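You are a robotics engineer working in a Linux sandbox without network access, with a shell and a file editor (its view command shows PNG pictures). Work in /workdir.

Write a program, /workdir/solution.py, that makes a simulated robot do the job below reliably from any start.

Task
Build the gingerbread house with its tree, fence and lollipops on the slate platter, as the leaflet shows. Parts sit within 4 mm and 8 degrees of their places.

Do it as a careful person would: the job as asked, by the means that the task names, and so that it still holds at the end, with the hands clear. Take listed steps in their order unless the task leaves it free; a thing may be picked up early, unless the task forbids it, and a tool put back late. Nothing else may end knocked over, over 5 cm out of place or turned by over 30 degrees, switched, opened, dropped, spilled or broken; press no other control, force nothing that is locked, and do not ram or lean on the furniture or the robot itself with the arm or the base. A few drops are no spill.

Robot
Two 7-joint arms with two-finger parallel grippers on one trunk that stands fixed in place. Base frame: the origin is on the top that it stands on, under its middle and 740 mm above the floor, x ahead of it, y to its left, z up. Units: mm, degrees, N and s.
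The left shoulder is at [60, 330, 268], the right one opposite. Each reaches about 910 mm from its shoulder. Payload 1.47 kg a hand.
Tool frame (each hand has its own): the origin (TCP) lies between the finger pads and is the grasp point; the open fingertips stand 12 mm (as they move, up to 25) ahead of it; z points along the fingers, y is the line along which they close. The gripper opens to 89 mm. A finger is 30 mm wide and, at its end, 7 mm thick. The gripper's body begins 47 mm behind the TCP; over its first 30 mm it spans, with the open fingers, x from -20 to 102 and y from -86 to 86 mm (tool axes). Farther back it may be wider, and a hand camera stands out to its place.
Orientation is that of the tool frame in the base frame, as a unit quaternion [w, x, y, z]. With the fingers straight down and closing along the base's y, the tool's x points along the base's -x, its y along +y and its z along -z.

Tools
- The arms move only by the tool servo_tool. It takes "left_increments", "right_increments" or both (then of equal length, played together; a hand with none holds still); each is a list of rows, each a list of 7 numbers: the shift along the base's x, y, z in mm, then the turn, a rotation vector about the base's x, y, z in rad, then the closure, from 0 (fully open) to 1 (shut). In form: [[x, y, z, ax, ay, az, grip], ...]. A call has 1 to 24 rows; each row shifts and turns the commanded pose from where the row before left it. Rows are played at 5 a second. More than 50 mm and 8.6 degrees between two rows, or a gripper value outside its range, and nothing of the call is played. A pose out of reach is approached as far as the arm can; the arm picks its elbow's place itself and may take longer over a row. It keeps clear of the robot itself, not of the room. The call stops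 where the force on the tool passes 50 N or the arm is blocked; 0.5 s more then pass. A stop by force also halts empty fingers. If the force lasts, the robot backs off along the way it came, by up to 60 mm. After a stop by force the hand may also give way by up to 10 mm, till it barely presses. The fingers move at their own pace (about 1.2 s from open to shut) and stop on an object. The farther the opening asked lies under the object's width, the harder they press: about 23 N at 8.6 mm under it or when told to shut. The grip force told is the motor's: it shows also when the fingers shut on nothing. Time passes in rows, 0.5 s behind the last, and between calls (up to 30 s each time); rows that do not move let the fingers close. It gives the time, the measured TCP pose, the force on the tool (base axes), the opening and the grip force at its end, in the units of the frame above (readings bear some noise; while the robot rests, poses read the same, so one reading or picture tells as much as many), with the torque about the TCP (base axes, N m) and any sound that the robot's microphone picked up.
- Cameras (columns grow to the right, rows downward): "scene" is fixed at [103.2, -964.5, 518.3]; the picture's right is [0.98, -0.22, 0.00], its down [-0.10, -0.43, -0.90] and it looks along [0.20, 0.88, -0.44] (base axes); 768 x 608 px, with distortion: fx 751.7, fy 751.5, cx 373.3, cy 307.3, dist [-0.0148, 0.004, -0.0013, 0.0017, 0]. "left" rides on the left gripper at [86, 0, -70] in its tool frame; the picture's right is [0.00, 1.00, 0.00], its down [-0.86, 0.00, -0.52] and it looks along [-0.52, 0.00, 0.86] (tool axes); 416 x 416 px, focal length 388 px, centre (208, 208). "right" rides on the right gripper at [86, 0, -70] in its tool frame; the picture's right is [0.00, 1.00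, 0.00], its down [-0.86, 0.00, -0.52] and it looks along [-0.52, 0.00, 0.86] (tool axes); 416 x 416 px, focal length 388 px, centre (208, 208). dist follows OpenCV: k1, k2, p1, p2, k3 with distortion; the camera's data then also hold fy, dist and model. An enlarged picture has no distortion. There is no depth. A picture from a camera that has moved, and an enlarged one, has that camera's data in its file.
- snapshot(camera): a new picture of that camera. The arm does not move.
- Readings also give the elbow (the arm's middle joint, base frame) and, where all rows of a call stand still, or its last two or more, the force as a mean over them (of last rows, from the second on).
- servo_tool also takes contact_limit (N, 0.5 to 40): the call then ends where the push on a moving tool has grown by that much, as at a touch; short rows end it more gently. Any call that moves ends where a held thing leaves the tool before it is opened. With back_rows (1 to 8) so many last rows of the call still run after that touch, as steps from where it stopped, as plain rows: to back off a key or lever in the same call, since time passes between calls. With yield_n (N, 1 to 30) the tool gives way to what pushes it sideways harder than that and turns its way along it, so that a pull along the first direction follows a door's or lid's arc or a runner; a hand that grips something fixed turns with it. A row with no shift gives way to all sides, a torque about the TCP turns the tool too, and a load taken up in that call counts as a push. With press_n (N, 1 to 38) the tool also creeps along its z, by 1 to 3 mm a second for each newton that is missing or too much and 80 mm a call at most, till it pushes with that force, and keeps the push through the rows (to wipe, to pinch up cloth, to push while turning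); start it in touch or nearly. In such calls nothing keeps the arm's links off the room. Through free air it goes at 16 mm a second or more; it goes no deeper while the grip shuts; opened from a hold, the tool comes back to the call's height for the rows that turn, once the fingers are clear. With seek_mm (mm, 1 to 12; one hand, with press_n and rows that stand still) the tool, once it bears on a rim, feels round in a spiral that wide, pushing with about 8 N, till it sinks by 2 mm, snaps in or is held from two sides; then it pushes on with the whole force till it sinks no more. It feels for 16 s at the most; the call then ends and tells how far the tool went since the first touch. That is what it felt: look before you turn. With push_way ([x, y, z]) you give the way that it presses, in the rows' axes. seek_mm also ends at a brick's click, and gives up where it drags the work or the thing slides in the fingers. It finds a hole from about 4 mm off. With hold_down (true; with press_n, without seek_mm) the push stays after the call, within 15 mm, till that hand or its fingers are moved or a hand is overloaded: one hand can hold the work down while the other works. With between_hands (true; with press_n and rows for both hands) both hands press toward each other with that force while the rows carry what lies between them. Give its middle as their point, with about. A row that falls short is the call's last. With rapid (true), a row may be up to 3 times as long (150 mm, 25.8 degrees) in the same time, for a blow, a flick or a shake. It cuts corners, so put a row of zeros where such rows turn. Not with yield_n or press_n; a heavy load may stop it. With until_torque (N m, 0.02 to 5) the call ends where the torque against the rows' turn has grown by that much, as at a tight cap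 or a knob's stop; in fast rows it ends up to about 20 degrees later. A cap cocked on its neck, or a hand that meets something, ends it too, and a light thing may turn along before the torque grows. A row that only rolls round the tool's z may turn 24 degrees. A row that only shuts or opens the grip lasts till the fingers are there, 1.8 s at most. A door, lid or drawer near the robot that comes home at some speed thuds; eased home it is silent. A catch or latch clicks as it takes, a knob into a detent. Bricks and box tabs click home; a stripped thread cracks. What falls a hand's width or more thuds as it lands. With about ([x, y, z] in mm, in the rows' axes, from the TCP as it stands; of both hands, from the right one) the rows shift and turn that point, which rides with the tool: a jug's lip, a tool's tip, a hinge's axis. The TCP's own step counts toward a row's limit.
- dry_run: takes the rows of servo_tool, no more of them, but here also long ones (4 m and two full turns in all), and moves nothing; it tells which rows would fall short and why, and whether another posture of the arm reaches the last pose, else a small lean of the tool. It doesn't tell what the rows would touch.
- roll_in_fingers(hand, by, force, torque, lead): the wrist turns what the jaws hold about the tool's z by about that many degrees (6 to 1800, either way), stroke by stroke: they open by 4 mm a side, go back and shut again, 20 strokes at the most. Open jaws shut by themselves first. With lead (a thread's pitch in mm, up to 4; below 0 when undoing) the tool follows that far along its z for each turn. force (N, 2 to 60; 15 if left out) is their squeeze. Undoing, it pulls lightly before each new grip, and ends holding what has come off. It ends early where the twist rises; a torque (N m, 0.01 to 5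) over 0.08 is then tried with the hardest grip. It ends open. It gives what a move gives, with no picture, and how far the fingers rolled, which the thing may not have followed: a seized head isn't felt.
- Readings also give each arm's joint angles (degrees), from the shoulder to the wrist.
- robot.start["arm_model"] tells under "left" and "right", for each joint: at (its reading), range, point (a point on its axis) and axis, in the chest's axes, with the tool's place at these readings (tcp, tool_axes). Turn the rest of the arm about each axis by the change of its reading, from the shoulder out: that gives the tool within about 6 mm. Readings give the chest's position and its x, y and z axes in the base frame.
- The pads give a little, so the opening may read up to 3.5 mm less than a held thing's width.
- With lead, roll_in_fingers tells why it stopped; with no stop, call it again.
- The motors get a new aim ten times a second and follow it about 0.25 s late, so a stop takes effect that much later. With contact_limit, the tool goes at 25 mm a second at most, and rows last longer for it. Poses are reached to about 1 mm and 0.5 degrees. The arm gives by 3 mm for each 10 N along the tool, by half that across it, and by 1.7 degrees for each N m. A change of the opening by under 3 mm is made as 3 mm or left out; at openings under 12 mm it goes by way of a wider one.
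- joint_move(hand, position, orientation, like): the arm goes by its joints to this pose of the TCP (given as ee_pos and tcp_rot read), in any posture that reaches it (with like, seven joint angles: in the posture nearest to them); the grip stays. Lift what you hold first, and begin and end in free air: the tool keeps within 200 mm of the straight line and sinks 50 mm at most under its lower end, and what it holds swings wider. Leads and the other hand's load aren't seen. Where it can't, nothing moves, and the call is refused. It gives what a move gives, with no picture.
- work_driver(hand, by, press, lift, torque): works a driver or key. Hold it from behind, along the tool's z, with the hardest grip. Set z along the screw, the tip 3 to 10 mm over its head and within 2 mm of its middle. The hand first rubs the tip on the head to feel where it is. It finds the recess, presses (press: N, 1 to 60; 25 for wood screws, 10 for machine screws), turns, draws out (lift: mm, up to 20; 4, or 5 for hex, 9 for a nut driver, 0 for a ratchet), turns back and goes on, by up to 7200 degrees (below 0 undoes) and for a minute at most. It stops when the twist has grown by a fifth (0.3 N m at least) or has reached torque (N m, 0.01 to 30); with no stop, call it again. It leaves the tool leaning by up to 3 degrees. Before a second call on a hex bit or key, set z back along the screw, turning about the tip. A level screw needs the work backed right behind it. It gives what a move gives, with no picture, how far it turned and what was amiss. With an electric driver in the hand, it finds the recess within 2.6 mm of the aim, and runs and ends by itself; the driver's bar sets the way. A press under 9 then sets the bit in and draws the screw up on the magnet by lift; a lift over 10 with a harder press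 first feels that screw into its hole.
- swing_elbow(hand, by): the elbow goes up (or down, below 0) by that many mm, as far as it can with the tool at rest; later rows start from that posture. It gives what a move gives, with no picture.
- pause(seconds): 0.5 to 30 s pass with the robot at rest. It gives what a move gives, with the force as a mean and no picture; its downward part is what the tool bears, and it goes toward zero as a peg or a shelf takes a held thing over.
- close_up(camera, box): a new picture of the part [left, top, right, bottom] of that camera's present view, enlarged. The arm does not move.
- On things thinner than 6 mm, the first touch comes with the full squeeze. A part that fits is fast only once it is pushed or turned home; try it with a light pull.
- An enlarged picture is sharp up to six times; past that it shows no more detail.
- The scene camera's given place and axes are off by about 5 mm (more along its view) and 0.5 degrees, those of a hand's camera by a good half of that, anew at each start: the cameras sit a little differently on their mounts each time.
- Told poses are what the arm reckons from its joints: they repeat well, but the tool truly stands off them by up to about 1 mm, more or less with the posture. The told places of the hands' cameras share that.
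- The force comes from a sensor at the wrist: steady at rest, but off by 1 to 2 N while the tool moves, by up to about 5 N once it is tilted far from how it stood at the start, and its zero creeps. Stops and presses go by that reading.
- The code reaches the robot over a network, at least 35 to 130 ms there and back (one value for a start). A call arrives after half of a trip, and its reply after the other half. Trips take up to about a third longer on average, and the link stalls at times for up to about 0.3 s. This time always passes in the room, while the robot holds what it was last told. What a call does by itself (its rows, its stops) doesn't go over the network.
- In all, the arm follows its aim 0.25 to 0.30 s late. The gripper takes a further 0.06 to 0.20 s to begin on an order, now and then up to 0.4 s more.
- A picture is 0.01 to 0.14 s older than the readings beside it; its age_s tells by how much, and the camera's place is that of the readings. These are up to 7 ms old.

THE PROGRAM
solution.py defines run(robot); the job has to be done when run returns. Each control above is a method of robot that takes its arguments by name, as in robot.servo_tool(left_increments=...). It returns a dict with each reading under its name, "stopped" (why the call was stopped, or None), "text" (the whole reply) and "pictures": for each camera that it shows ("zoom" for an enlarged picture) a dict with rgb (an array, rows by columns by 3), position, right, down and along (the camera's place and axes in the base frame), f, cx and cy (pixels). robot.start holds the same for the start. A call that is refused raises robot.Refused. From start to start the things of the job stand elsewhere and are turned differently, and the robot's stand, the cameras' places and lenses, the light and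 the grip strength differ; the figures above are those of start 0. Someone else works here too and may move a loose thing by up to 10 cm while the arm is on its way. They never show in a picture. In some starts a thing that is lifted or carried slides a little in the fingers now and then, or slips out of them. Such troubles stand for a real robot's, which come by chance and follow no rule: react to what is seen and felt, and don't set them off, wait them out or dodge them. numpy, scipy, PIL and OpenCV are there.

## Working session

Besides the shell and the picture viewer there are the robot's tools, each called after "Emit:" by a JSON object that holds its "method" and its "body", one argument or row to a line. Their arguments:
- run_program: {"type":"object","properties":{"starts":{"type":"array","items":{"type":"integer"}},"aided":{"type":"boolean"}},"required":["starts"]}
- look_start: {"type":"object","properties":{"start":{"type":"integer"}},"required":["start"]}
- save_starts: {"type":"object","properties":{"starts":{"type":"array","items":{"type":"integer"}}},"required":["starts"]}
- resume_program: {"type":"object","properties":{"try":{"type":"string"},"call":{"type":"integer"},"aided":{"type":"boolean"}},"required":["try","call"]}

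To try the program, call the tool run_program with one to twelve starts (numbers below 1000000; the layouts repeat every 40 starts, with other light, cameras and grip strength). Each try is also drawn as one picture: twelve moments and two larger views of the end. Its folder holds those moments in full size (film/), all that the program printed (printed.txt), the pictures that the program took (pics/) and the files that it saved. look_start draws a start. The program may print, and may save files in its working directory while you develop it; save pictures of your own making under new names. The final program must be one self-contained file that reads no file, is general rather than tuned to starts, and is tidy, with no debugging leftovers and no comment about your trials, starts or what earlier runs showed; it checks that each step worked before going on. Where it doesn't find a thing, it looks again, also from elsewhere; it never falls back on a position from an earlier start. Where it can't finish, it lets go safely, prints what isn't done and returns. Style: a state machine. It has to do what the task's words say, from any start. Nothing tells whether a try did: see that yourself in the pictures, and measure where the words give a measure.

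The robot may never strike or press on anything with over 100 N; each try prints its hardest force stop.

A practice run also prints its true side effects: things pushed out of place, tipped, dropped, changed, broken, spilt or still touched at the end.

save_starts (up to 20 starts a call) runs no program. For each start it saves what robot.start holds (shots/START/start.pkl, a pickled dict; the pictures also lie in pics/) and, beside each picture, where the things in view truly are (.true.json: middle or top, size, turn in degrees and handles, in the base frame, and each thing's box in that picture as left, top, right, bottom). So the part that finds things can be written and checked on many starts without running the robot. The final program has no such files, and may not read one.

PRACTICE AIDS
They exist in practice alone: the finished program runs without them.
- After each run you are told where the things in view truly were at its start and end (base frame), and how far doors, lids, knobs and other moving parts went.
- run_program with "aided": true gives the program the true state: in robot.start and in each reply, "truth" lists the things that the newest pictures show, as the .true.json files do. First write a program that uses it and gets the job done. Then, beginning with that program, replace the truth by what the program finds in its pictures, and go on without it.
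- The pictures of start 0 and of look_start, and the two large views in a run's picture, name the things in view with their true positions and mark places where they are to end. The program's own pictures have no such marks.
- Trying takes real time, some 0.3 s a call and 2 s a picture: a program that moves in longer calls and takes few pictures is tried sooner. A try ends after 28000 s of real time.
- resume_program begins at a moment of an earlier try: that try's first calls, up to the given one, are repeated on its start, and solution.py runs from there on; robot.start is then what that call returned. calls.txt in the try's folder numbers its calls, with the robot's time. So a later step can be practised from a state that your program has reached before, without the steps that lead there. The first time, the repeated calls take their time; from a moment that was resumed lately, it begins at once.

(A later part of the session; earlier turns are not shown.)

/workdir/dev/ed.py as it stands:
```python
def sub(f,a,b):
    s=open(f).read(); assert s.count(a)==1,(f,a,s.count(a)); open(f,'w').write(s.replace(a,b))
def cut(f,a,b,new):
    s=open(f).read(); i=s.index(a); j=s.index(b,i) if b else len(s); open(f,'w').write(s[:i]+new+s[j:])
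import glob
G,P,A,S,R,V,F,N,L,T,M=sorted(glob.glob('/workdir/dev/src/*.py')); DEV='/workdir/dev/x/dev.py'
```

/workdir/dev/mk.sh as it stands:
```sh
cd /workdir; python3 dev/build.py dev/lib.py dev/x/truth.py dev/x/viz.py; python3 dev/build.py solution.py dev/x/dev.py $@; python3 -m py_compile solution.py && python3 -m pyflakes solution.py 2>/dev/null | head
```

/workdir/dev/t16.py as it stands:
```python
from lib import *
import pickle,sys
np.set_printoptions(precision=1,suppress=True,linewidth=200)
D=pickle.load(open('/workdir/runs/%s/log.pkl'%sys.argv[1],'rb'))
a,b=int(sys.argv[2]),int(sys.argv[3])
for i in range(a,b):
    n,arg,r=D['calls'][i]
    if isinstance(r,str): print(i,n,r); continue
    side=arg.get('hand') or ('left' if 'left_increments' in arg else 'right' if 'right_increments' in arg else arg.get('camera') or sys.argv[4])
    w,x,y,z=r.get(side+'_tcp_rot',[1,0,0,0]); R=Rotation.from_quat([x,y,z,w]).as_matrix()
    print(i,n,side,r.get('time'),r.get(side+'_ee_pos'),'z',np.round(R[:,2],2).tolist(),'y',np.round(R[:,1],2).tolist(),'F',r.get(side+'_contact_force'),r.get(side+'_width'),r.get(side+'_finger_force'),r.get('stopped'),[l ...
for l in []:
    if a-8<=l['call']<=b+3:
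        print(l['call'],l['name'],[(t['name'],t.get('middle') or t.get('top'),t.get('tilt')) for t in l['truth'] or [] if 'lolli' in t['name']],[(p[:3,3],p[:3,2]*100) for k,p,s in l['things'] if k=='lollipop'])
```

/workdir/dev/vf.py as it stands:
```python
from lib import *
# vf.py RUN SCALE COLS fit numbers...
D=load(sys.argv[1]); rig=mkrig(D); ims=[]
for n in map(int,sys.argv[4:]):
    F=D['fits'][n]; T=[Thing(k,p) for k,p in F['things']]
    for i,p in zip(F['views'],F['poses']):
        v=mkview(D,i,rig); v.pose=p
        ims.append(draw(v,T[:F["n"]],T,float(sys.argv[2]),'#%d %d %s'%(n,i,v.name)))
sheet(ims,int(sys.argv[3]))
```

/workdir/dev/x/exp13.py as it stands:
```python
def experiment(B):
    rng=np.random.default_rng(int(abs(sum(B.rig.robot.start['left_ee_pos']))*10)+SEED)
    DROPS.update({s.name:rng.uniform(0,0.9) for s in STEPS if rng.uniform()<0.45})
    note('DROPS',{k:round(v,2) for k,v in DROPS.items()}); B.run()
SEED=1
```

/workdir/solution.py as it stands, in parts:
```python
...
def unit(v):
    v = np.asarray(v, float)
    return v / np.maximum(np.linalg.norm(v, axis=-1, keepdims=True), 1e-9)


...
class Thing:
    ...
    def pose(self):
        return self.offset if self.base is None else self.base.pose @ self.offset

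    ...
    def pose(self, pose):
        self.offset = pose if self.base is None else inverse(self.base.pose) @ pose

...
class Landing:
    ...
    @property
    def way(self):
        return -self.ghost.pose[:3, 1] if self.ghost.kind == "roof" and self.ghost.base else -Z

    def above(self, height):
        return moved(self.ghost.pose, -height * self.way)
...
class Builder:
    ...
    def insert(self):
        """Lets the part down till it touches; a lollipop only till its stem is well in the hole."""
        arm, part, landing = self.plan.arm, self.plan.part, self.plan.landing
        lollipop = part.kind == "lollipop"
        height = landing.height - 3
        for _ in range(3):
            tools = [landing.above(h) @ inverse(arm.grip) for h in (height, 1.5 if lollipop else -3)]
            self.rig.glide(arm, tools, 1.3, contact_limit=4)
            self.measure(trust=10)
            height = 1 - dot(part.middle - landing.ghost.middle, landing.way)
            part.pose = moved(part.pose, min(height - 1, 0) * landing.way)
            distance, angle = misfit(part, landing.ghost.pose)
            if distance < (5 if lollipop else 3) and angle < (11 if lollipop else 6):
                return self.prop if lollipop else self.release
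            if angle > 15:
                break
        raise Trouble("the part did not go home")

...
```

View /workdir/dev/m1.png

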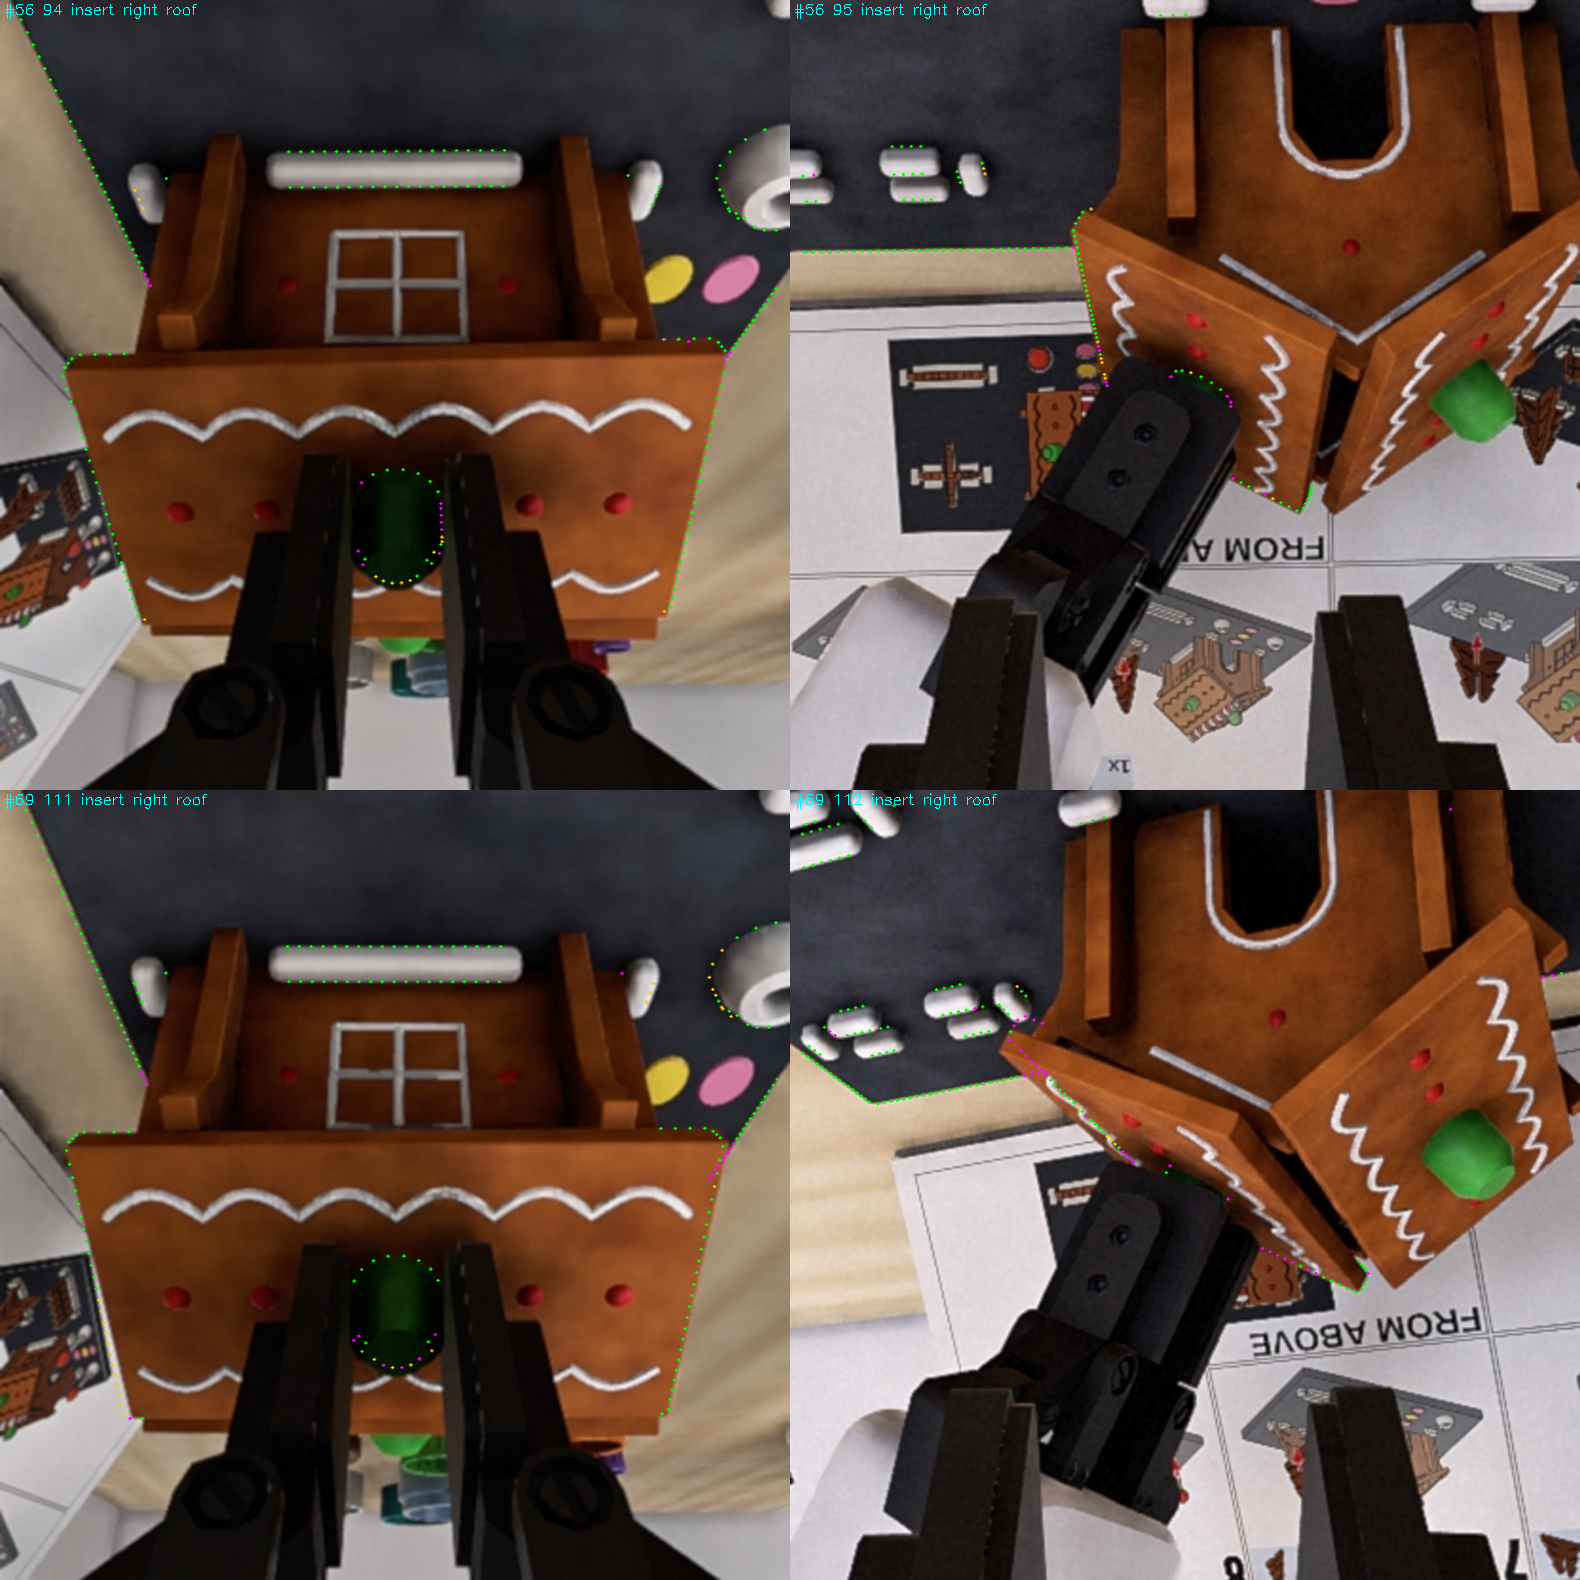

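```bash
cd /workdir/runs; for r in 04[3467]_*; do awk -v r=$r '/ == /{s=$4" "$5} / insert /&&s~/roof/{a=$9" "$10} / check /&&s~/roof/{print r,s,a,"->",$5,$6}' $r/notes.txt; done | awk '{print $4,$5,"->",$7,$8,$1,$2}' | sort -k2 -n -r | head -14; for r in 04[3467]_*; do awk -v r=$r '/ == /{s=$4" "$5} / insert /&&s!~/roof|lolli/{a=$9" "$10} / check /&&s!~/roof|lolli/{print r,a,"->",$5,$6,s}' $r/notes.txt; done | sort -k3 -n -r | head -8
```

```text
1.4 5.9 -> 1.4 5.9 047_start27 right
0.9 2.9 -> 0.9 2.9 047_start27 right
1.8 2.8 -> 1.3 1.6 046_start21 right
1.8 2.3 -> 1.7 1.4 044_start21 left
1.5 2.3 -> 0.8 1.1 046_start14 right
0.3 2.2 -> 3.6 1.0 044_start15 left
1.0 2.1 -> 1.8 0.9 047_start27 right
0.7 2.1 -> 1.2 2.0 044_start21 right
1.6 2.0 -> 1.1 3.3 044_start17 right
0.9 2.0 -> 1.4 1.0 047_start28 left
0.6 1.9 -> 2.0 0.4 043_start18 left
0.4 1.8 -> 1.0 0.6 043_start18 right
2.1 1.7 -> 0.5 1.0 047_start17 right
0.6 1.7 -> 2.0 0.7 047_start24 right
046_start23 0.8 1.9 -> 0.2 1.0 fence right
047_start24 0.4 1.7 -> 0.4 0.2 left wall
046_start25 0.5 1.3 -> 0.6 1.2 fence left
046_start25 0.8 1.2 -> 0.6 0.9 back gable
046_start25 0.3 1.1 -> 0.4 1.8 fence left
043_start26 0.6 1.1 -> 0.6 1.3 forked tree
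043_start18 1.0 1.1 -> 1.2 1.3 forked tree
047_start27 0.8 1.0 -> 0.8 0.4 fence left
```

```bash
cd /workdir/dev; cat > /tmp/e4.py <<'EOF'
from ed import *
sub(L,'''    def way(self):
        return -self.ghost.pose[:3, 1] if self.ghost.kind == "roof" and self.ghost.base else -Z
''','''    def way(self):
        """Straight down; a roof panel comes a little aslant, between the ridge and the gables' hooks."""
        return -unit(self.ghost.pose[:3, 1] + 2 * Z) if self.ghost.kind == "roof" and self.ghost.base else -Z
''')
sub(M,'''angle < (11 if lollipop else 6):
                return self.prop if lollipop else self.release
            if angle > 15:
                break
''','''angle < (11 if lollipop else 4):
                return self.prop if lollipop else self.release
            if angle > 15:
                break
            if part.kind == "roof":
                height = landing.height - 3
''')
EOF
PYTHONPATH=. python3 /tmp/e4.py; sed -i 's/^SEED=1/SEED=2/' x/exp13.py; sh mk.sh dev/x/exp13.py; grep -n "^SEED" ../solution.py
```

```text
2703:SEED=2
```

Emit:
{"method": "run_program", "body": {
  "starts": [57,67,68,40,41,44],
  "aided": true
}}

```text
start 57: the program ran to its end; ended at 1629 s after 786 calls; force stops 0; side effects: none; picture: runs/048_start57/film.png
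truly, at the start (base frame, mm): slate platter middle [367.0, -115.0, 12.0], turned -89.0 degrees; gingerbread side wall middle [337.0, 131.0, 36.0], turned -90.0 degrees; gingerbread side wall middle [375.0, 131.0, 36.0], turned -90.0 degrees; gingerbread door gable middle [413.0, 131.0, 52.0], turned -90.0 degrees; gingerbread back gable middle [451.0, 131.0, 52.0], turned -90.0 degrees; gingerbread roof panel middle [200.0, 61.0, 11.0], turned -69.0 degrees; gingerbread roof panel middle [191.0, -341.0, 11.0], turned -172.0 degrees; striped candy stick middle [226.0, -47.0, 12.0], turned -35.0 degrees; forked tree biscuit middle [398.0, -328.0, 37.0], turned -91.0 degrees; pointed tree biscuit middle [436.0, -329.0, 45.0], turned -91.0 degrees; fence biscuit middle [360.0, -328.0, 26.0], turned -91.0 degrees; orange lollipop middle [494.0, -340.0, 6.0], turned 9.0 degrees; orange lollipop middle [489.0, -217.0, 6.0], turned 34.0 degrees; garden biscuit holder middle [379.0, -328.0, 12.0], turned -91.0 degrees; wall biscuit holder middle [394.0, 131.0, 9.0], turned -90.0 degrees; stick rest middle [226.0, -47.0, 6.0], turned -125.0 degrees
truly, at the end (base frame, mm): slate platter middle [367.0, -115.0, 12.0], turned -89.0 degrees; gingerbread side wall middle [384.0, -33.0, 40.0], turned -178.0 degrees; gingerbread side wall middle [386.0, -105.0, 40.0], turned -179.0 degrees; gingerbread door gable middle [349.0, -70.0, 56.0], turned -88.0 degrees; gingerbread back gable middle [421.0, -68.0, 56.0], turned 92.0 degrees; gingerbread roof panel middle [384.0, -37.0, 90.0], turned -88.0 degrees; gingerbread roof panel middle [385.0, -101.0, 90.0], turned -88.0 degrees; striped candy stick middle [384.0, -69.0, 107.0], turned 92.0 degrees; forked tree biscuit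 middle [414.0, -314.0, 38.0], turned -91.0 degrees; pointed tree biscuit middle [442.0, -329.0, 45.0], turned -91.0 degrees; fence biscuit middle [360.0, -328.0, 26.0], turned -91.0 degrees; orange lollipop middle [494.0, -340.0, 6.0], turned 9.0 degrees; orange lollipop middle [489.0, -217.0, 6.0], turned 34.0 degrees; green biscuit cutter middle [380.0, 330.0, 16.0], turned 25.0 degrees; stoneware crock middle [360.0, 465.0, 22.0], turned -90.0 degrees; purple biscuit cutter middle [260.0, 350.0, 16.0], turned -90.0 degrees
right wall: the part has left the fingers
left wall: the part had to be nudged
left wall: the part has left the fingers
back gable: the part has left the fingers
door gable: the part has left the fingers
left roof: the part has left the fingers
right roof: the fingers closed on nothing
forked tree: the part has left the fingers
forked tree: no part is in sight and in reach
forked tree: no part is in sight and in reach
forked tree: no part is in sight and in reach
forked tree: no part is in sight and in reach
forked tree: no part is in sight and in reach
forked tree: no part is in sight and in reach
forked tree: no part is in sight and in reach
forked tree: no part is in sight and in reach
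forked tree: no part is in sight and in reach
forked tree: no part is in sight and in reach
forked tree: no part is in sight and in reach
forked tree: no part is in sight and in reach
forked tree: no part is in sight and in reach
Not done: forked tree, pointed tree, fence, left lollipop, right lollipop.

start 67: the program ran to its end; ended at 1581 s after 797 calls; force stops 0; side effects: none; picture: runs/048_start67/film.png
truly, at the start (base frame, mm): slate platter middle [407.0, -112.0, 12.0], turned -89.0 degrees; gingerbread side wall middle [326.0, 138.0, 36.0], turned -89.0 degrees; gingerbread side wall middle [364.0, 139.0, 36.0], turned -89.0 degrees; gingerbread door gable middle [402.0, 140.0, 52.0], turned -89.0 degrees; gingerbread back gable middle [440.0, 141.0, 52.0], turned -89.0 degrees; gingerbread roof panel middle [213.0, 76.0, 11.0], turned 180.0 degrees; gingerbread roof panel middle [198.0, -306.0, 11.0], turned -33.0 degrees; striped candy stick middle [236.0, -167.0, 12.0], turned -31.0 degrees; forked tree biscuit middle [388.0, -379.0, 37.0], turned -92.0 degrees; pointed tree biscuit middle [426.0, -380.0, 45.0], turned -92.0 degrees; fence biscuit middle [350.0, -378.0, 26.0], turned -92.0 degrees; orange lollipop middle [272.0, -68.0, 6.0], turned -153.0 degrees; orange lollipop middle [509.0, -385.0, 6.0], turned 138.0 degrees; garden biscuit holder middle [369.0, -378.0, 12.0], turned -92.0 degrees; gingerbread leaflet middle [630.0, -46.0, 133.0], turned -87.0 degrees; wall biscuit holder middle [383.0, 139.0, 9.0], turned -89.0 degrees
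truly, at the end (base frame, mm): slate platter middle [407.0, -112.0, 12.0], turned -89.0 degrees; gingerbread side wall middle [425.0, -102.0, 40.0], turned 1.0 degrees; gingerbread side wall middle [423.0, -30.0, 40.0], turned -179.0 degrees; gingerbread door gable middle [389.0, -67.0, 56.0], turned 91.0 degrees; gingerbread back gable middle [460.0, -66.0, 56.0], turned -89.0 degrees; gingerbread roof panel middle [424.0, -35.0, 90.0], turned 91.0 degrees; gingerbread roof panel middle [425.0, -98.0, 90.0], turned -89.0 degrees; striped candy stick middle [424.0, -67.0, 107.0], turned -89.0 degrees; forked tree biscuit middle [443.0, -189.0, 41.0], turned -88.0 degrees; pointed tree biscuit middle [442.0, -189.0, 49.0], turned 0.0 degrees; fence biscuit middle [356.0, -187.0, 30.0], turned -89.0 degrees; orange lollipop middle [344.0, -108.0, 38.0], turned -38.0 degrees; orange lollipop middle [342.0, -27.0, 38.0], turned 61.0 degrees; green biscuit cutter middle [380.0, 330.0, 16.0], turned 25.0 degrees; stoneware crock middle [360.0, 465.0, 22.0], turned -90.0 degrees; orange biscuit cutter middle [295.0, 270.0, 16.0], turned -21.0 degrees
right wall: the part has left the fingers
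door gable: the part has left the fingers
right roof: the part has left the fingers
left lollipop: the part has left the fingers
left lollipop: the part has left the fingers
right lollipop: the part has left the fingers
right lollipop: the fingers did not get to the part
right lollipop: the part has left the fingers
The house is built.

start 68: the program ran to its end; ended at 1198 s after 624 calls; force stops 0; side effects: none; picture: runs/048_start68/film.png
truly, at the start (base frame, mm): slate platter middle [373.0, -305.0, 12.0], turned -81.0 degrees; gingerbread side wall middle [295.0, -50.0, 36.0], turned -104.0 degrees; gingerbread side wall middle [332.0, -59.0, 36.0], turned -104.0 degrees; gingerbread door gable middle [369.0, -68.0, 52.0], turned -104.0 degrees; gingerbread back gable middle [406.0, -77.0, 52.0], turned -104.0 degrees; gingerbread roof panel middle [61.0, -197.0, 11.0], turned 127.0 degrees; gingerbread roof panel middle [240.0, -527.0, 11.0], turned 57.0 degrees; striped candy stick middle [228.0, -306.0, 12.0], turned 12.0 degrees; forked tree biscuit middle [418.0, -530.0, 37.0], turned -92.0 degrees; pointed tree biscuit middle [456.0, -531.0, 45.0], turned -92.0 degrees; fence biscuit middle [380.0, -528.0, 26.0], turned -92.0 degrees; orange lollipop middle [160.0, -405.0, 6.0], turned 169.0 degrees; orange lollipop middle [570.0, -590.0, 6.0], turned -115.0 degrees; wall biscuit holder middle [350.0, -63.0, 9.0], turned -104.0 degrees; garden biscuit holder middle [399.0, -529.0, 12.0], turned -92.0 degrees; green biscuit cutter middle [380.0, 130.0, 16.0], turned 25.0 degrees
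truly, at the end (base frame, mm): slate platter middle [373.0, -305.0, 12.0], turned -81.0 degrees; gingerbread side wall middle [389.0, -293.0, 40.0], turned 9.0 degrees; gingerbread side wall middle [378.0, -222.0, 40.0], turned 9.0 degrees; gingerbread door gable middle [347.0, -264.0, 56.0], turned -81.0 degrees; gingerbread back gable middle [419.0, -253.0, 56.0], turned -81.0 degrees; gingerbread roof panel middle [389.0, -289.0, 90.0], turned 99.0 degrees; gingerbread roof panel middle [378.0, -227.0, 90.0], turned -81.0 degrees; striped candy stick middle [384.0, -258.0, 107.0], turned 99.0 degrees; forked tree biscuit middle [419.0, -376.0, 41.0], turned -81.0 degrees; pointed tree biscuit middle [419.0, -376.0, 49.0], turned 9.0 degrees; fence biscuit middle [333.0, -387.0, 30.0], turned -81.0 degrees; orange lollipop middle [307.0, -309.0, 38.0], turned 153.0 degrees; orange lollipop middle [298.0, -230.0, 38.0], turned -131.0 degrees; teal biscuit cutter middle [390.0, 400.0, 16.0], turned 48.0 degrees; pink biscuit cutter middle [260.0, 375.0, 16.0], turned -67.0 degrees; yellow biscuit cutter middle [295.0, 460.0, 16.0], turned 2.0 degrees
left wall: the part has left the fingers
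forked tree: the part has left the fingers
left lollipop: the part has left the fingers
right lollipop: the fingers did not get to the part
The house is built.

start 40: the program ran to its end; ended at 1326 s after 697 calls; force stops 0; side effects: none; picture: runs/048_start40/film.png
truly, at the start (base frame, mm): slate platter middle [383.0, -109.0, 12.0], turned -91.0 degrees; gingerbread side wall middle [360.0, 117.0, 36.0], turned -96.0 degrees; gingerbread side wall middle [398.0, 112.0, 36.0], turned -96.0 degrees; gingerbread door gable middle [435.0, 108.0, 52.0], turned -96.0 degrees; gingerbread back gable middle [473.0, 104.0, 52.0], turned -96.0 degrees; gingerbread roof panel middle [109.0, 56.0, 11.0], turned -175.0 degrees; gingerbread roof panel middle [233.0, -358.0, 11.0], turned 91.0 degrees; striped candy stick middle [215.0, -131.0, 12.0], turned -21.0 degrees; forked tree biscuit middle [424.0, -332.0, 37.0], turned -90.0 degrees; pointed tree biscuit middle [462.0, -332.0, 45.0], turned -90.0 degrees; fence biscuit middle [386.0, -332.0, 26.0], turned -90.0 degrees; orange lollipop middle [488.0, -454.0, 6.0], turned 160.0 degrees; orange lollipop middle [217.0, -240.0, 6.0], turned 144.0 degrees; gingerbread leaflet middle [626.0, -91.0, 133.0], turned -86.0 degrees; wall biscuit holder middle [417.0, 110.0, 9.0], turned -96.0 degrees; garden biscuit holder middle [405.0, -332.0, 12.0], turned -90.0 degrees
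truly, at the end (base frame, mm): slate platter middle [383.0, -109.0, 12.0], turned -91.0 degrees; gingerbread side wall middle [402.0, -100.0, 40.0], turned 179.0 degrees; gingerbread side wall middle [403.0, -28.0, 40.0], turned 180.0 degrees; gingerbread door gable middle [367.0, -64.0, 56.0], turned -90.0 degrees; gingerbread back gable middle [438.0, -64.0, 56.0], turned -90.0 degrees; gingerbread roof panel middle [401.0, -32.0, 90.0], turned 90.0 degrees; gingerbread roof panel middle [402.0, -96.0, 90.0], turned 90.0 degrees; striped candy stick middle [401.0, -64.0, 107.0], turned -90.0 degrees; forked tree biscuit middle [418.0, -188.0, 41.0], turned -90.0 degrees; pointed tree biscuit middle [418.0, -188.0, 49.0], turned 1.0 degrees; fence biscuit middle [331.0, -184.0, 30.0], turned -91.0 degrees; orange lollipop middle [322.0, -23.0, 38.0], turned 21.0 degrees; orange lollipop middle [321.0, -102.0, 38.0], turned -103.0 degrees; green biscuit cutter middle [380.0, 330.0, 16.0], turned 25.0 degrees; stoneware crock middle [360.0, 465.0, 22.0], turned -90.0 degrees; orange biscuit cutter middle [295.0, 270.0, 16.0], turned -21.0 degrees
right roof: the part has left the fingers
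right roof: the part has turned in the fingers
fence: the part has left the fingers
right lollipop: the part has left the fingers
right lollipop: the part has left the fingers
The house is built.

start 41: the program ran to its end; ended at 1388 s after 732 calls; force stops 0; side effects: none; picture: runs/048_start41/film.png
truly, at the start (base frame, mm): slate platter middle [398.0, -120.0, 12.0], turned -90.0 degrees; gingerbread side wall middle [368.0, 96.0, 36.0], turned -75.0 degrees; gingerbread side wall middle [405.0, 106.0, 36.0], turned -75.0 degrees; gingerbread door gable middle [441.0, 116.0, 52.0], turned -75.0 degrees; gingerbread back gable middle [478.0, 126.0, 52.0], turned -75.0 degrees; gingerbread roof panel middle [179.0, -320.0, 11.0], turned 151.0 degrees; striped candy stick middle [238.0, -160.0, 12.0], turned 7.0 degrees; forked tree biscuit middle [424.0, -332.0, 37.0], turned -90.0 degrees; pointed tree biscuit middle [462.0, -332.0, 45.0], turned -90.0 degrees; fence biscuit middle [386.0, -332.0, 26.0], turned -90.0 degrees; orange lollipop middle [395.0, -414.0, 10.0], turned -22.0 degrees; orange lollipop middle [268.0, -310.0, 6.0], turned -6.0 degrees; gingerbread leaflet middle [636.0, -93.0, 133.0], turned -92.0 degrees; wall biscuit holder middle [423.0, 111.0, 9.0], turned -75.0 degrees; garden biscuit holder middle [405.0, -332.0, 12.0], turned -90.0 degrees; stick rest middle [238.0, -160.0, 6.0], turned -83.0 degrees
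truly, at the end (base frame, mm): slate platter middle [398.0, -120.0, 12.0], turned -90.0 degrees; gingerbread side wall middle [416.0, -40.0, 40.0], turned 0.0 degrees; gingerbread side wall middle [416.0, -112.0, 40.0], turned 180.0 degrees; gingerbread door gable middle [379.0, -76.0, 56.0], turned -90.0 degrees; gingerbread back gable middle [452.0, -76.0, 56.0], turned -90.0 degrees; gingerbread roof panel middle [416.0, -44.0, 90.0], turned 90.0 degrees; gingerbread roof panel middle [415.0, -108.0, 90.0], turned -90.0 degrees; striped candy stick middle [416.0, -76.0, 107.0], turned -90.0 degrees; forked tree biscuit middle [433.0, -198.0, 41.0], turned 91.0 degrees; pointed tree biscuit middle [434.0, -199.0, 49.0], turned -179.0 degrees; fence biscuit middle [346.0, -195.0, 30.0], turned 90.0 degrees; orange lollipop middle [335.0, -34.0, 38.0], turned 21.0 degrees; orange lollipop middle [335.0, -114.0, 38.0], turned 40.0 degrees; green biscuit cutter middle [380.0, 330.0, 16.0], turned 25.0 degrees; stoneware crock middle [360.0, 465.0, 22.0], turned -90.0 degrees; orange biscuit cutter middle [295.0, 270.0, 16.0], turned -21.0 degrees
right wall: the part has left the fingers
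door gable: the part has left the fingers
left roof: the part has left the fingers
right roof: the fingers closed on nothing
right roof: the part has left the fingers
forked tree: the part has left the fingers
fence: the part has left the fingers
The house is built.

start 44: the program ran to its end; ended at 1371 s after 718 calls; force stops 0; side effects: none; picture: runs/048_start44/film.png
truly, at the start (base frame, mm): slate platter middle [370.0, -110.0, 12.0], turned -90.0 degrees; gingerbread side wall middle [331.0, 145.0, 36.0], turned -105.0 degrees; gingerbread side wall middle [368.0, 136.0, 36.0], turned -105.0 degrees; gingerbread door gable middle [405.0, 126.0, 52.0], turned -105.0 degrees; gingerbread back gable middle [441.0, 116.0, 52.0], turned -105.0 degrees; gingerbread roof panel middle [121.0, 19.0, 11.0], turned 85.0 degrees; gingerbread roof panel middle [186.0, -233.0, 11.0], turned 122.0 degrees; striped candy stick middle [243.0, -73.0, 12.0], turned -9.0 degrees; forked tree biscuit middle [424.0, -332.0, 37.0], turned -90.0 degrees; pointed tree biscuit middle [462.0, -332.0, 45.0], turned -90.0 degrees; fence biscuit middle [386.0, -332.0, 26.0], turned -90.0 degrees; orange lollipop middle [314.0, -418.0, 6.0], turned 22.0 degrees; orange lollipop middle [474.0, -234.0, 6.0], turned -127.0 degrees; gingerbread leaflet middle [628.0, -65.0, 133.0], turned -90.0 degrees; wall biscuit holder middle [386.0, 131.0, 9.0], turned -105.0 degrees; garden biscuit holder middle [405.0, -332.0, 12.0], turned -90.0 degrees
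truly, at the end (base frame, mm): slate platter middle [370.0, -110.0, 12.0], turned -90.0 degrees; gingerbread side wall middle [389.0, -101.0, 40.0], turned 180.0 degrees; gingerbread side wall middle [389.0, -29.0, 40.0], turned 180.0 degrees; gingerbread door gable middle [353.0, -65.0, 56.0], turned -90.0 degrees; gingerbread back gable middle [425.0, -66.0, 56.0], turned -90.0 degrees; gingerbread roof panel middle [388.0, -34.0, 90.0], turned 90.0 degrees; gingerbread roof panel middle [387.0, -97.0, 90.0], turned 90.0 degrees; striped candy stick middle [388.0, -66.0, 107.0], turned -90.0 degrees; forked tree biscuit middle [405.0, -188.0, 41.0], turned -90.0 degrees; pointed tree biscuit middle [405.0, -188.0, 49.0], turned -180.0 degrees; fence biscuit middle [318.0, -184.0, 30.0], turned -90.0 degrees; orange lollipop middle [305.0, -26.0, 38.0], turned -142.0 degrees; orange lollipop middle [306.0, -104.0, 38.0], turned 169.0 degrees; green biscuit cutter middle [380.0, 330.0, 16.0], turned 25.0 degrees; stoneware crock middle [360.0, 465.0, 22.0], turned -90.0 degrees; purple biscuit cutter middle [260.0, 350.0, 16.0], turned -90.0 degrees
left roof: the part has left the fingers
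right roof: the part has left the fingers
candy stick: the part has left the fingers
forked tree: the part has left the fingers
pointed tree: the part has left the fingers
left lollipop: the part has left the fingers
right lollipop: the part has left the fingers
The house is built.
```

```bash
cd /workdir/dev; awk '/== forked/{f=1} f' ../runs/048_start57/notes.txt | cut -c1-170 | head -40; grep -n -B4 -A3 "closed on nothing\|did not get to\|has turned" ../runs/048_start{57,67,68,40,41}/notes.txt | cut -d/ -f3- | cut -c1-190
```

```text
 524 1103 == forked tree right cost 1.1 width 6 
 529 1110    fit#79 [116] forked  m0.83/140 [-0.5  0.1 -0. ] [ 0.1 -0.1 -0.4] 
 532 1117 pick open 5.6 squeeze 19.6 cpu 0
 535 1121    INJECTED DROP at [ 399.3 -313.4   69.7] fall 41
 536 1122 PRINT forked tree: the part has left the fingers
 553 1150    fit#80 [117, 118, 119, 120] P m0.95/1368 [0.3 0.5] 
 553 1150    fit#81 [117, 118, 119, 120] wall ra m0.69/33 [-0.   0.3  0. ] [-0.   0.  -0.1] 
 553 1150    fit#82 [117, 118, 119, 120] garden  m0.94/742 [-0.1  0.9 -0.1] [ 0.  -0.  -0.1] 
 553 1150    fit#83 [117, 118, 119, 120] pointed m0.35/368 [ 3.7  0.4 -0.4] [-0.8  3.9  1.2] 
 553 1150    fallen#84 forked tree None cpu 3
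 553 1150    fallen#85 pointed tree (array([ 418.5, -313.3,   44.9]), array([-0.8,  0. ,  0.6]), array([ 0.6, -0. ,  0.8])) cpu 3
 586 1220    fit#86 [127, 128, 129, 130] P m0.96/1860 [ 0.4 -1.2] 
 586 1220    fit#87 [127, 128, 129, 130] wall ra m0.96/498 [-0.3 -1.1 -0.1] [-0.  0.  0.] 
 586 1220    fit#88 [127, 128, 129, 130] garden  m0.98/207 [ 0.  -0.5  0. ] [ 0.  -0.  -0.2] 
 586 1220    fallen#89 forked tree (array([342.1, -48.9,  28.3]), array([ 0.8, -0.5,  0.1]), array([ 0.5,  0.8, -0.2])) cpu 4
 586 1220    TRUTH off 9 forked tree biscuit [414.0, -314.0, 38.0] tilt 36
 586 1220    TRUTH off 29 pointed tree biscuit [442.0, -329.0, 45.0] tilt 11
 586 1220 search  cpu 19
 586 1220 PRINT forked tree: no part is in sight and in reach
 601 1252    fit#90 [131, 132, 133, 134] P m0.96/1490 [-0.3  1. ] 
 601 1252    fit#91 [131, 132, 133, 134] wall ra m0.78/74 [-0.4  0.4  0. ] [-0.  0.  0.] 
 601 1252    fit#92 [131, 132, 133, 134] garden  m0.92/838 [ 0.1  0.5 -0.1] [ 0.   0.  -0.1] 
 601 1252    fit#93 [131, 132, 133, 134] pointed m0.49/540 [ 0.6 -0.3 -0.5] [0.1 1.2 0.2] 
 601 1252    TRUTH off 9 forked tree biscuit [414.0, -314.0, 38.0] tilt 36
 601 1252    TRUTH off 29 pointed tree biscuit [442.0, -329.0, 45.0] tilt 11
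 601 1252 PRINT forked tree: no part is in sight and in reach
 615 1280    fit#94 [135, 136, 137, 138] P m0.95/1358 [0.1 0.2] 
 615 1280    fit#95 [135, 136, 137, 138] wall ra m0.71/31 [-0.   0.3  0. ] [-0.  0. -0.] 
 615 1280    fit#96 [135, 136, 137, 138] garden  m0.93/748 [-0.1  0.9 -0.1] [ 0.   0.  -0.1] 
 615 1280    TRUTH off 9 forked tree biscuit [414.0, -314.0, 38.0] tilt 36
 615 1280    TRUTH off 28 pointed tree biscuit [442.0, -329.0, 45.0] tilt 11
 615 1280 PRINT forked tree: no part is in sight and in reach
 631 1316    fit#97 [139, 140, 141, 142] P m0.91/1286 [-0.   0.5] 
 631 1316    fit#98 [139, 140, 141, 142] wall ra m0.56/22 [0.2 0.1 0. ] [ 0. -0. -0.] 
 631 1316    fit#99 [139, 140, 141, 142] garden  m0.90/767 [ 0.1  1.3 -0.1] [-0.   0.  -0.1] 
 631 1316    TRUTH off 8 forked tree biscuit [414.0, -314.0, 38.0] tilt 36
 631 1316    TRUTH off 28 pointed tree biscuit [442.0, -329.0, 45.0] tilt 11
 631 1316 PRINT forked tree: no part is in sight and in reach
 647 1346    fit#100 [143, 144, 145, 146] P m0.96/1486 [ 0.  -0.5] 
 647 1346    fit#101 [143, 144, 145, 146] wall ra m0.77/75 [-0.4  0.3  0. ] [-0.  0.  0.] 
048_start57/notes.txt-128- 428  921 check  misfit 1.0 0.7 cpu 0
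048_start57/notes.txt-129- 428  921 == right roof left cost 4.0 width 16 
048_start57/notes.txt-130- 433  931    fit#62 [93] roof m0.96/174 [1.4 0.6 0. ] [-0.2  0.5  0.1] 
048_start57/notes.txt-131- 437  940 pick open 10.8 squeeze 0.1 cpu 0
048_start57/notes.txt:132: 437  940 PRINT right roof: the fingers closed on nothing
048_start57/notes.txt-133- 457  985    fit#63 [94, 95, 96, 97] P m0.92/941 [1.4 0.9] 
048_start57/notes.txt-134- 457  985    fit#64 [94, 95, 96, 97] wall ra m0.97/83 [0.5 0.8 0. ] [-0.  0. -0.] 
048_start57/notes.txt-135- 457  985    fit#65 [94, 95, 96, 97] garden  m0.98/411 [0.  0.7 0. ] [-0.   0.  -0.1] 
--
048_start67/notes.txt-203- 666 1242 choose  cpu 33
048_start67/notes.txt-204- 666 1242 == right lollipop left cost 3.8 width 19 RELAY
048_start67/notes.txt-205- 670 1279    fit#97 [155] lollipo m0.88/88 [-0.1  1.2  0. ] [-0.1 -0.  -1. ] 
048_start67/notes.txt-206- 672 1285 pick open 29.3 squeeze 0.1 cpu 0
048_start67/notes.txt:207: 672 1285 PRINT right lollipop: the fingers did not get to the part
048_start67/notes.txt-208- 687 1316    fit#98 [156, 157, 158, 159] P m0.93/1386 [-0.4 -0.7] 
048_start67/notes.txt-209- 687 1316    fit#99 [156, 157, 158, 159] wall ra m0.94/415 [-0.8 -1.  -0.1] [-0.   0.  -0.1] 
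048_start67/notes.txt-210- 687 1316    fit#100 [156, 157, 158, 159] garden  m0.85/106 [-2.1 -0.9 -0. ] [ 0.   0.  -0.2] 
--
048_start68/notes.txt-151- 531  974 choose  cpu 38
048_start68/notes.txt-152- 531  974 == right lollipop right cost 5.3 width 19 RELAY
048_start68/notes.txt-153- 538 1014    fit#74 [128] lollipo m0.87/95 [ 1.3 -0.4 -0. ] [ 0.  -0.   0.1] 
048_start68/notes.txt-154- 540 1020 pick open 29.9 squeeze 0.1 cpu 0
048_start68/notes.txt:155: 540 1020 PRINT right lollipop: the fingers did not get to the part
048_start68/notes.txt-156- 559 1059    fit#75 [129, 130, 131, 132] P m0.95/1022 [1.3 1.9] 
048_start68/notes.txt-157- 559 1059    fit#76 [129, 130, 131, 132] wall ra m0.87/183 [ 2.1 -0.4  0. ] [ 0.  -0.   0.1] 
048_start68/notes.txt-158- 559 1059    fit#77 [129, 130, 131, 132] garden  m0.86/291 [-0.7 -0.6  0. ] [0.  0.  0.1] 
--
048_start40/notes.txt-72- 262  526 pick open 56.8 squeeze 6.8 cpu 0
048_start40/notes.txt-73- 266  538    low carry n 22 fall mean 51 max 89 astray 14
048_start40/notes.txt-74- 272  546    fit#35 [67, 68] roof m0.77/274 [ -0.2   0.2 -12.3] [ -0.5 177.6   1.2] 
048_start40/notes.txt-75- 272  546 hand_over open 56.8 squeeze 7.0 cpu 0
048_start40/notes.txt:76: 272  546 PRINT right roof: the part has turned in the fingers
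048_start40/notes.txt-77- 292  590    fit#36 [69, 70, 71, 72] P m0.92/748 [-0.2 -0.5] 
048_start40/notes.txt-78- 292  590    fit#37 [69, 70, 71, 72] wall ra m0.91/564 [ 1.1 -0.5 -0. ] [-0.  -0.  -0.1] 
048_start40/notes.txt-79- 292  590    fit#38 [69, 70, 71, 72] garden  m0.91/72 [ 0.2 -0.1  0. ] [ 0.  -0.  -0.1] 
--
048_start41/notes.txt-94- 340  689 check  misfit 1.6 0.6 cpu 0
048_start41/notes.txt-95- 340  689 == right roof left cost 5.5 width 16 
048_start41/notes.txt-96- 349  711    fit#48 [82] roof m0.98/174 [ 1.8  0.7 -0. ] [ 0.1  0.2 -0.2] 
048_start41/notes.txt-97- 353  720 pick open 10.8 squeeze 0.1 cpu 0
048_start41/notes.txt:98: 353  720 PRINT right roof: the fingers closed on nothing
048_start41/notes.txt-99- 365  746 REFUSED joint_move it found no way there; nothing moved
048_start41/notes.txt-100- 373  762    fit#49 [83, 84, 85, 86] P m0.90/946 [2.  1.2] 
048_start41/notes.txt-101- 373  762    fit#50 [83, 84, 85, 86] wall ra m0.86/153 [0.5 1.1 0.1] [-0.   0.  -0.1] 
```

```bash
cd /workdir/dev; python3 vf.py 048_start57 1.0 4 85 93; python3 t16.py 048_start57 431 439 left | cut -c1-260;  python3 t16.py 048_start41 348 354 left | cut -c1-260; python3 t16.py 048_start67 669 673 left | cut -c1-260; python3 t16.py 048_start68 537 541 right | cut -c1-260; sed -n 136,138p ../runs/048_start57/notes.txt | cut -c1-200; sed -n 102,105p ../runs/048_start41/notes.txt | cut -c1-200
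```

```text
431 pause left 931.2 [225.4, -336.3, 101.9] z [-0.36, -0.05, -0.93] y [0.13, -0.99, -0.0] F [0.1, 0.3, 0.3] 31.6 0.1 None []
432 snapshot left None None z [0.0, 0.0, 1.0] y [0.0, 1.0, 0.0] F None None None None []
433 servo_tool left 932.3 [221.9, -336.1, 87.1] z [-0.37, -0.04, -0.93] y [0.13, -0.99, -0.01] F [0.3, 0.4, -0.6] 31.6 0.1 None []
434 servo_tool left 937.3 [201.7, -337.3, 36.4] z [-0.37, -0.05, -0.93] y [0.14, -0.99, -0.01] F [0.3, 0.8, -0.5] 31.6 0.1 None []
435 servo_tool left 938.5 [201.7, -337.3, 36.3] z [-0.37, -0.05, -0.93] y [0.14, -0.99, -0.01] F [0.3, 0.7, -0.3] 13.6 0.2 None []
436 servo_tool left 939.9 [201.7, -337.3, 36.3] z [-0.37, -0.05, -0.93] y [0.14, -0.99, -0.01] F [0.5, 0.8, -0.1] 10.8 0.1 None []
437 servo_tool left 940.9 [201.7, -337.2, 36.2] z [-0.37, -0.05, -0.93] y [0.14, -0.99, -0.01] F [0.3, 0.7, -0.1] 18.8 0.0 None []
438 servo_tool left 942.7 [228.2, -335.0, 100.9] z [-0.37, -0.05, -0.93] y [0.14, -0.99, -0.01] F [0.5, 0.6, -0.2] 18.8 0.0 None []
348 snapshot left None None z [0.0, 0.0, 1.0] y [0.0, 1.0, 0.0] F None None None None []
349 servo_tool left 712.4 [207.2, -304.7, 87.4] z [-0.32, -0.18, -0.93] y [0.51, -0.86, -0.0] F [-0.3, -1.2, 1.3] 32.0 0.1 None []
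350 servo_tool left 717.5 [189.7, -313.1, 36.7] z [-0.32, -0.19, -0.93] y [0.51, -0.86, 0.0] F [-0.4, -0.9, 1.4] 32.0 0.1 None []
351 servo_tool left 718.7 [189.8, -313.1, 36.8] z [-0.32, -0.19, -0.93] y [0.51, -0.86, 0.0] F [-0.6, -0.8, 1.4] 14.0 0.0 None []
352 servo_tool left 720.0 [189.8, -313.1, 36.7] z [-0.32, -0.19, -0.93] y [0.51, -0.86, 0.0] F [-0.6, -0.8, 1.2] 10.8 0.1 None []
353 servo_tool left 721.2 [189.8, -313.1, 36.7] z [-0.32, -0.19, -0.93] y [0.51, -0.86, 0.0] F [-0.5, -0.9, 1.4] 18.7 0.1 None []
669 snapshot left None None z [0.0, 0.0, 1.0] y [0.0, 1.0, 0.0] F None None None None []
670 servo_tool left 1280.2 [298.6, -61.2, 82.9] z [0.0, 0.0, -1.0] y [1.0, -0.02, 0.0] F [0.5, 0.3, 0.1] 29.3 0.1 None []
671 servo_tool left 1285.2 [298.6, -61.4, 35.3] z [-0.0, 0.0, -1.0] y [1.0, -0.02, -0.0] F [-0.8, -0.1, 0.1] 29.3 0.1 stopped in row 22 (left hand): the force on the tool changed by as much as was asked; the commanded pose now lies on the row's line, as far al
672 servo_tool left 1286.3 [299.2, -60.7, 36.2] z [0.0, 0.0, -1.0] y [1.0, -0.02, 0.0] F [0.7, -0.1, 1.8] 37.2 0.1 None []
537 snapshot right None None z [0.0, 0.0, 1.0] y [0.0, 1.0, 0.0] F None None None None []
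538 servo_tool right 1015.4 [187.0, -410.7, 78.0] z [-0.36, 0.35, -0.87] y [-0.7, -0.71, 0.0] F [-0.5, 0.1, -0.1] 29.9 0.0 None []
539 servo_tool right 1020.3 [168.6, -393.5, 36.5] z [-0.36, 0.35, -0.87] y [-0.7, -0.71, -0.0] F [-0.9, 0.3, 0.5] 29.9 0.1 stopped in row 22 (right hand): the force on the tool changed by as much as was asked; the commanded pose now lies on the row's line, as 
540 servo_tool right 1021.4 [168.6, -393.5, 36.4] z [-0.36, 0.35, -0.87] y [-0.7, -0.71, -0.0] F [-0.9, 0.2, -0.2] 38.0 0.0 None []
 457  985    fit#66 [94, 95, 96, 97] roof m0.17/554 [ -1.4  -0.2 -15.3] [177.4  25.7  -0.7] 
 457  985    fit#67 [94, 95, 96, 97] roof m0.98/664 [0.2 0.  0.1] [ 0. -0.  0.] 
 457  985    fallen#68 roof (array([ 244.6, -358. ,   10.6]), array([-0., -0.,  1.]), array([1. , 0.2, 0. ])) cpu 4
 373  762    fit#51 [83, 84, 85, 86] garden  m0.96/360 [0.2 0.1 0. ] [ 0.   0.  -0.2] 
 373  762    fit#52 [83, 84, 85, 86] roof m0.08/554 [ -1.6   1.2 -15.1] [-153.3   93.8    0.5] 
 373  762    fit#53 [83, 84, 85, 86] roof m0.97/678 [0.4 0.2 0.1] [-0. -0.  0.] 
 373  762    fallen#54 roof (array([ 188.3, -397.9,   10.6]), array([-0.,  0.,  1.]), array([ 0.9, -0.5,  0. ])) cpu 4
```

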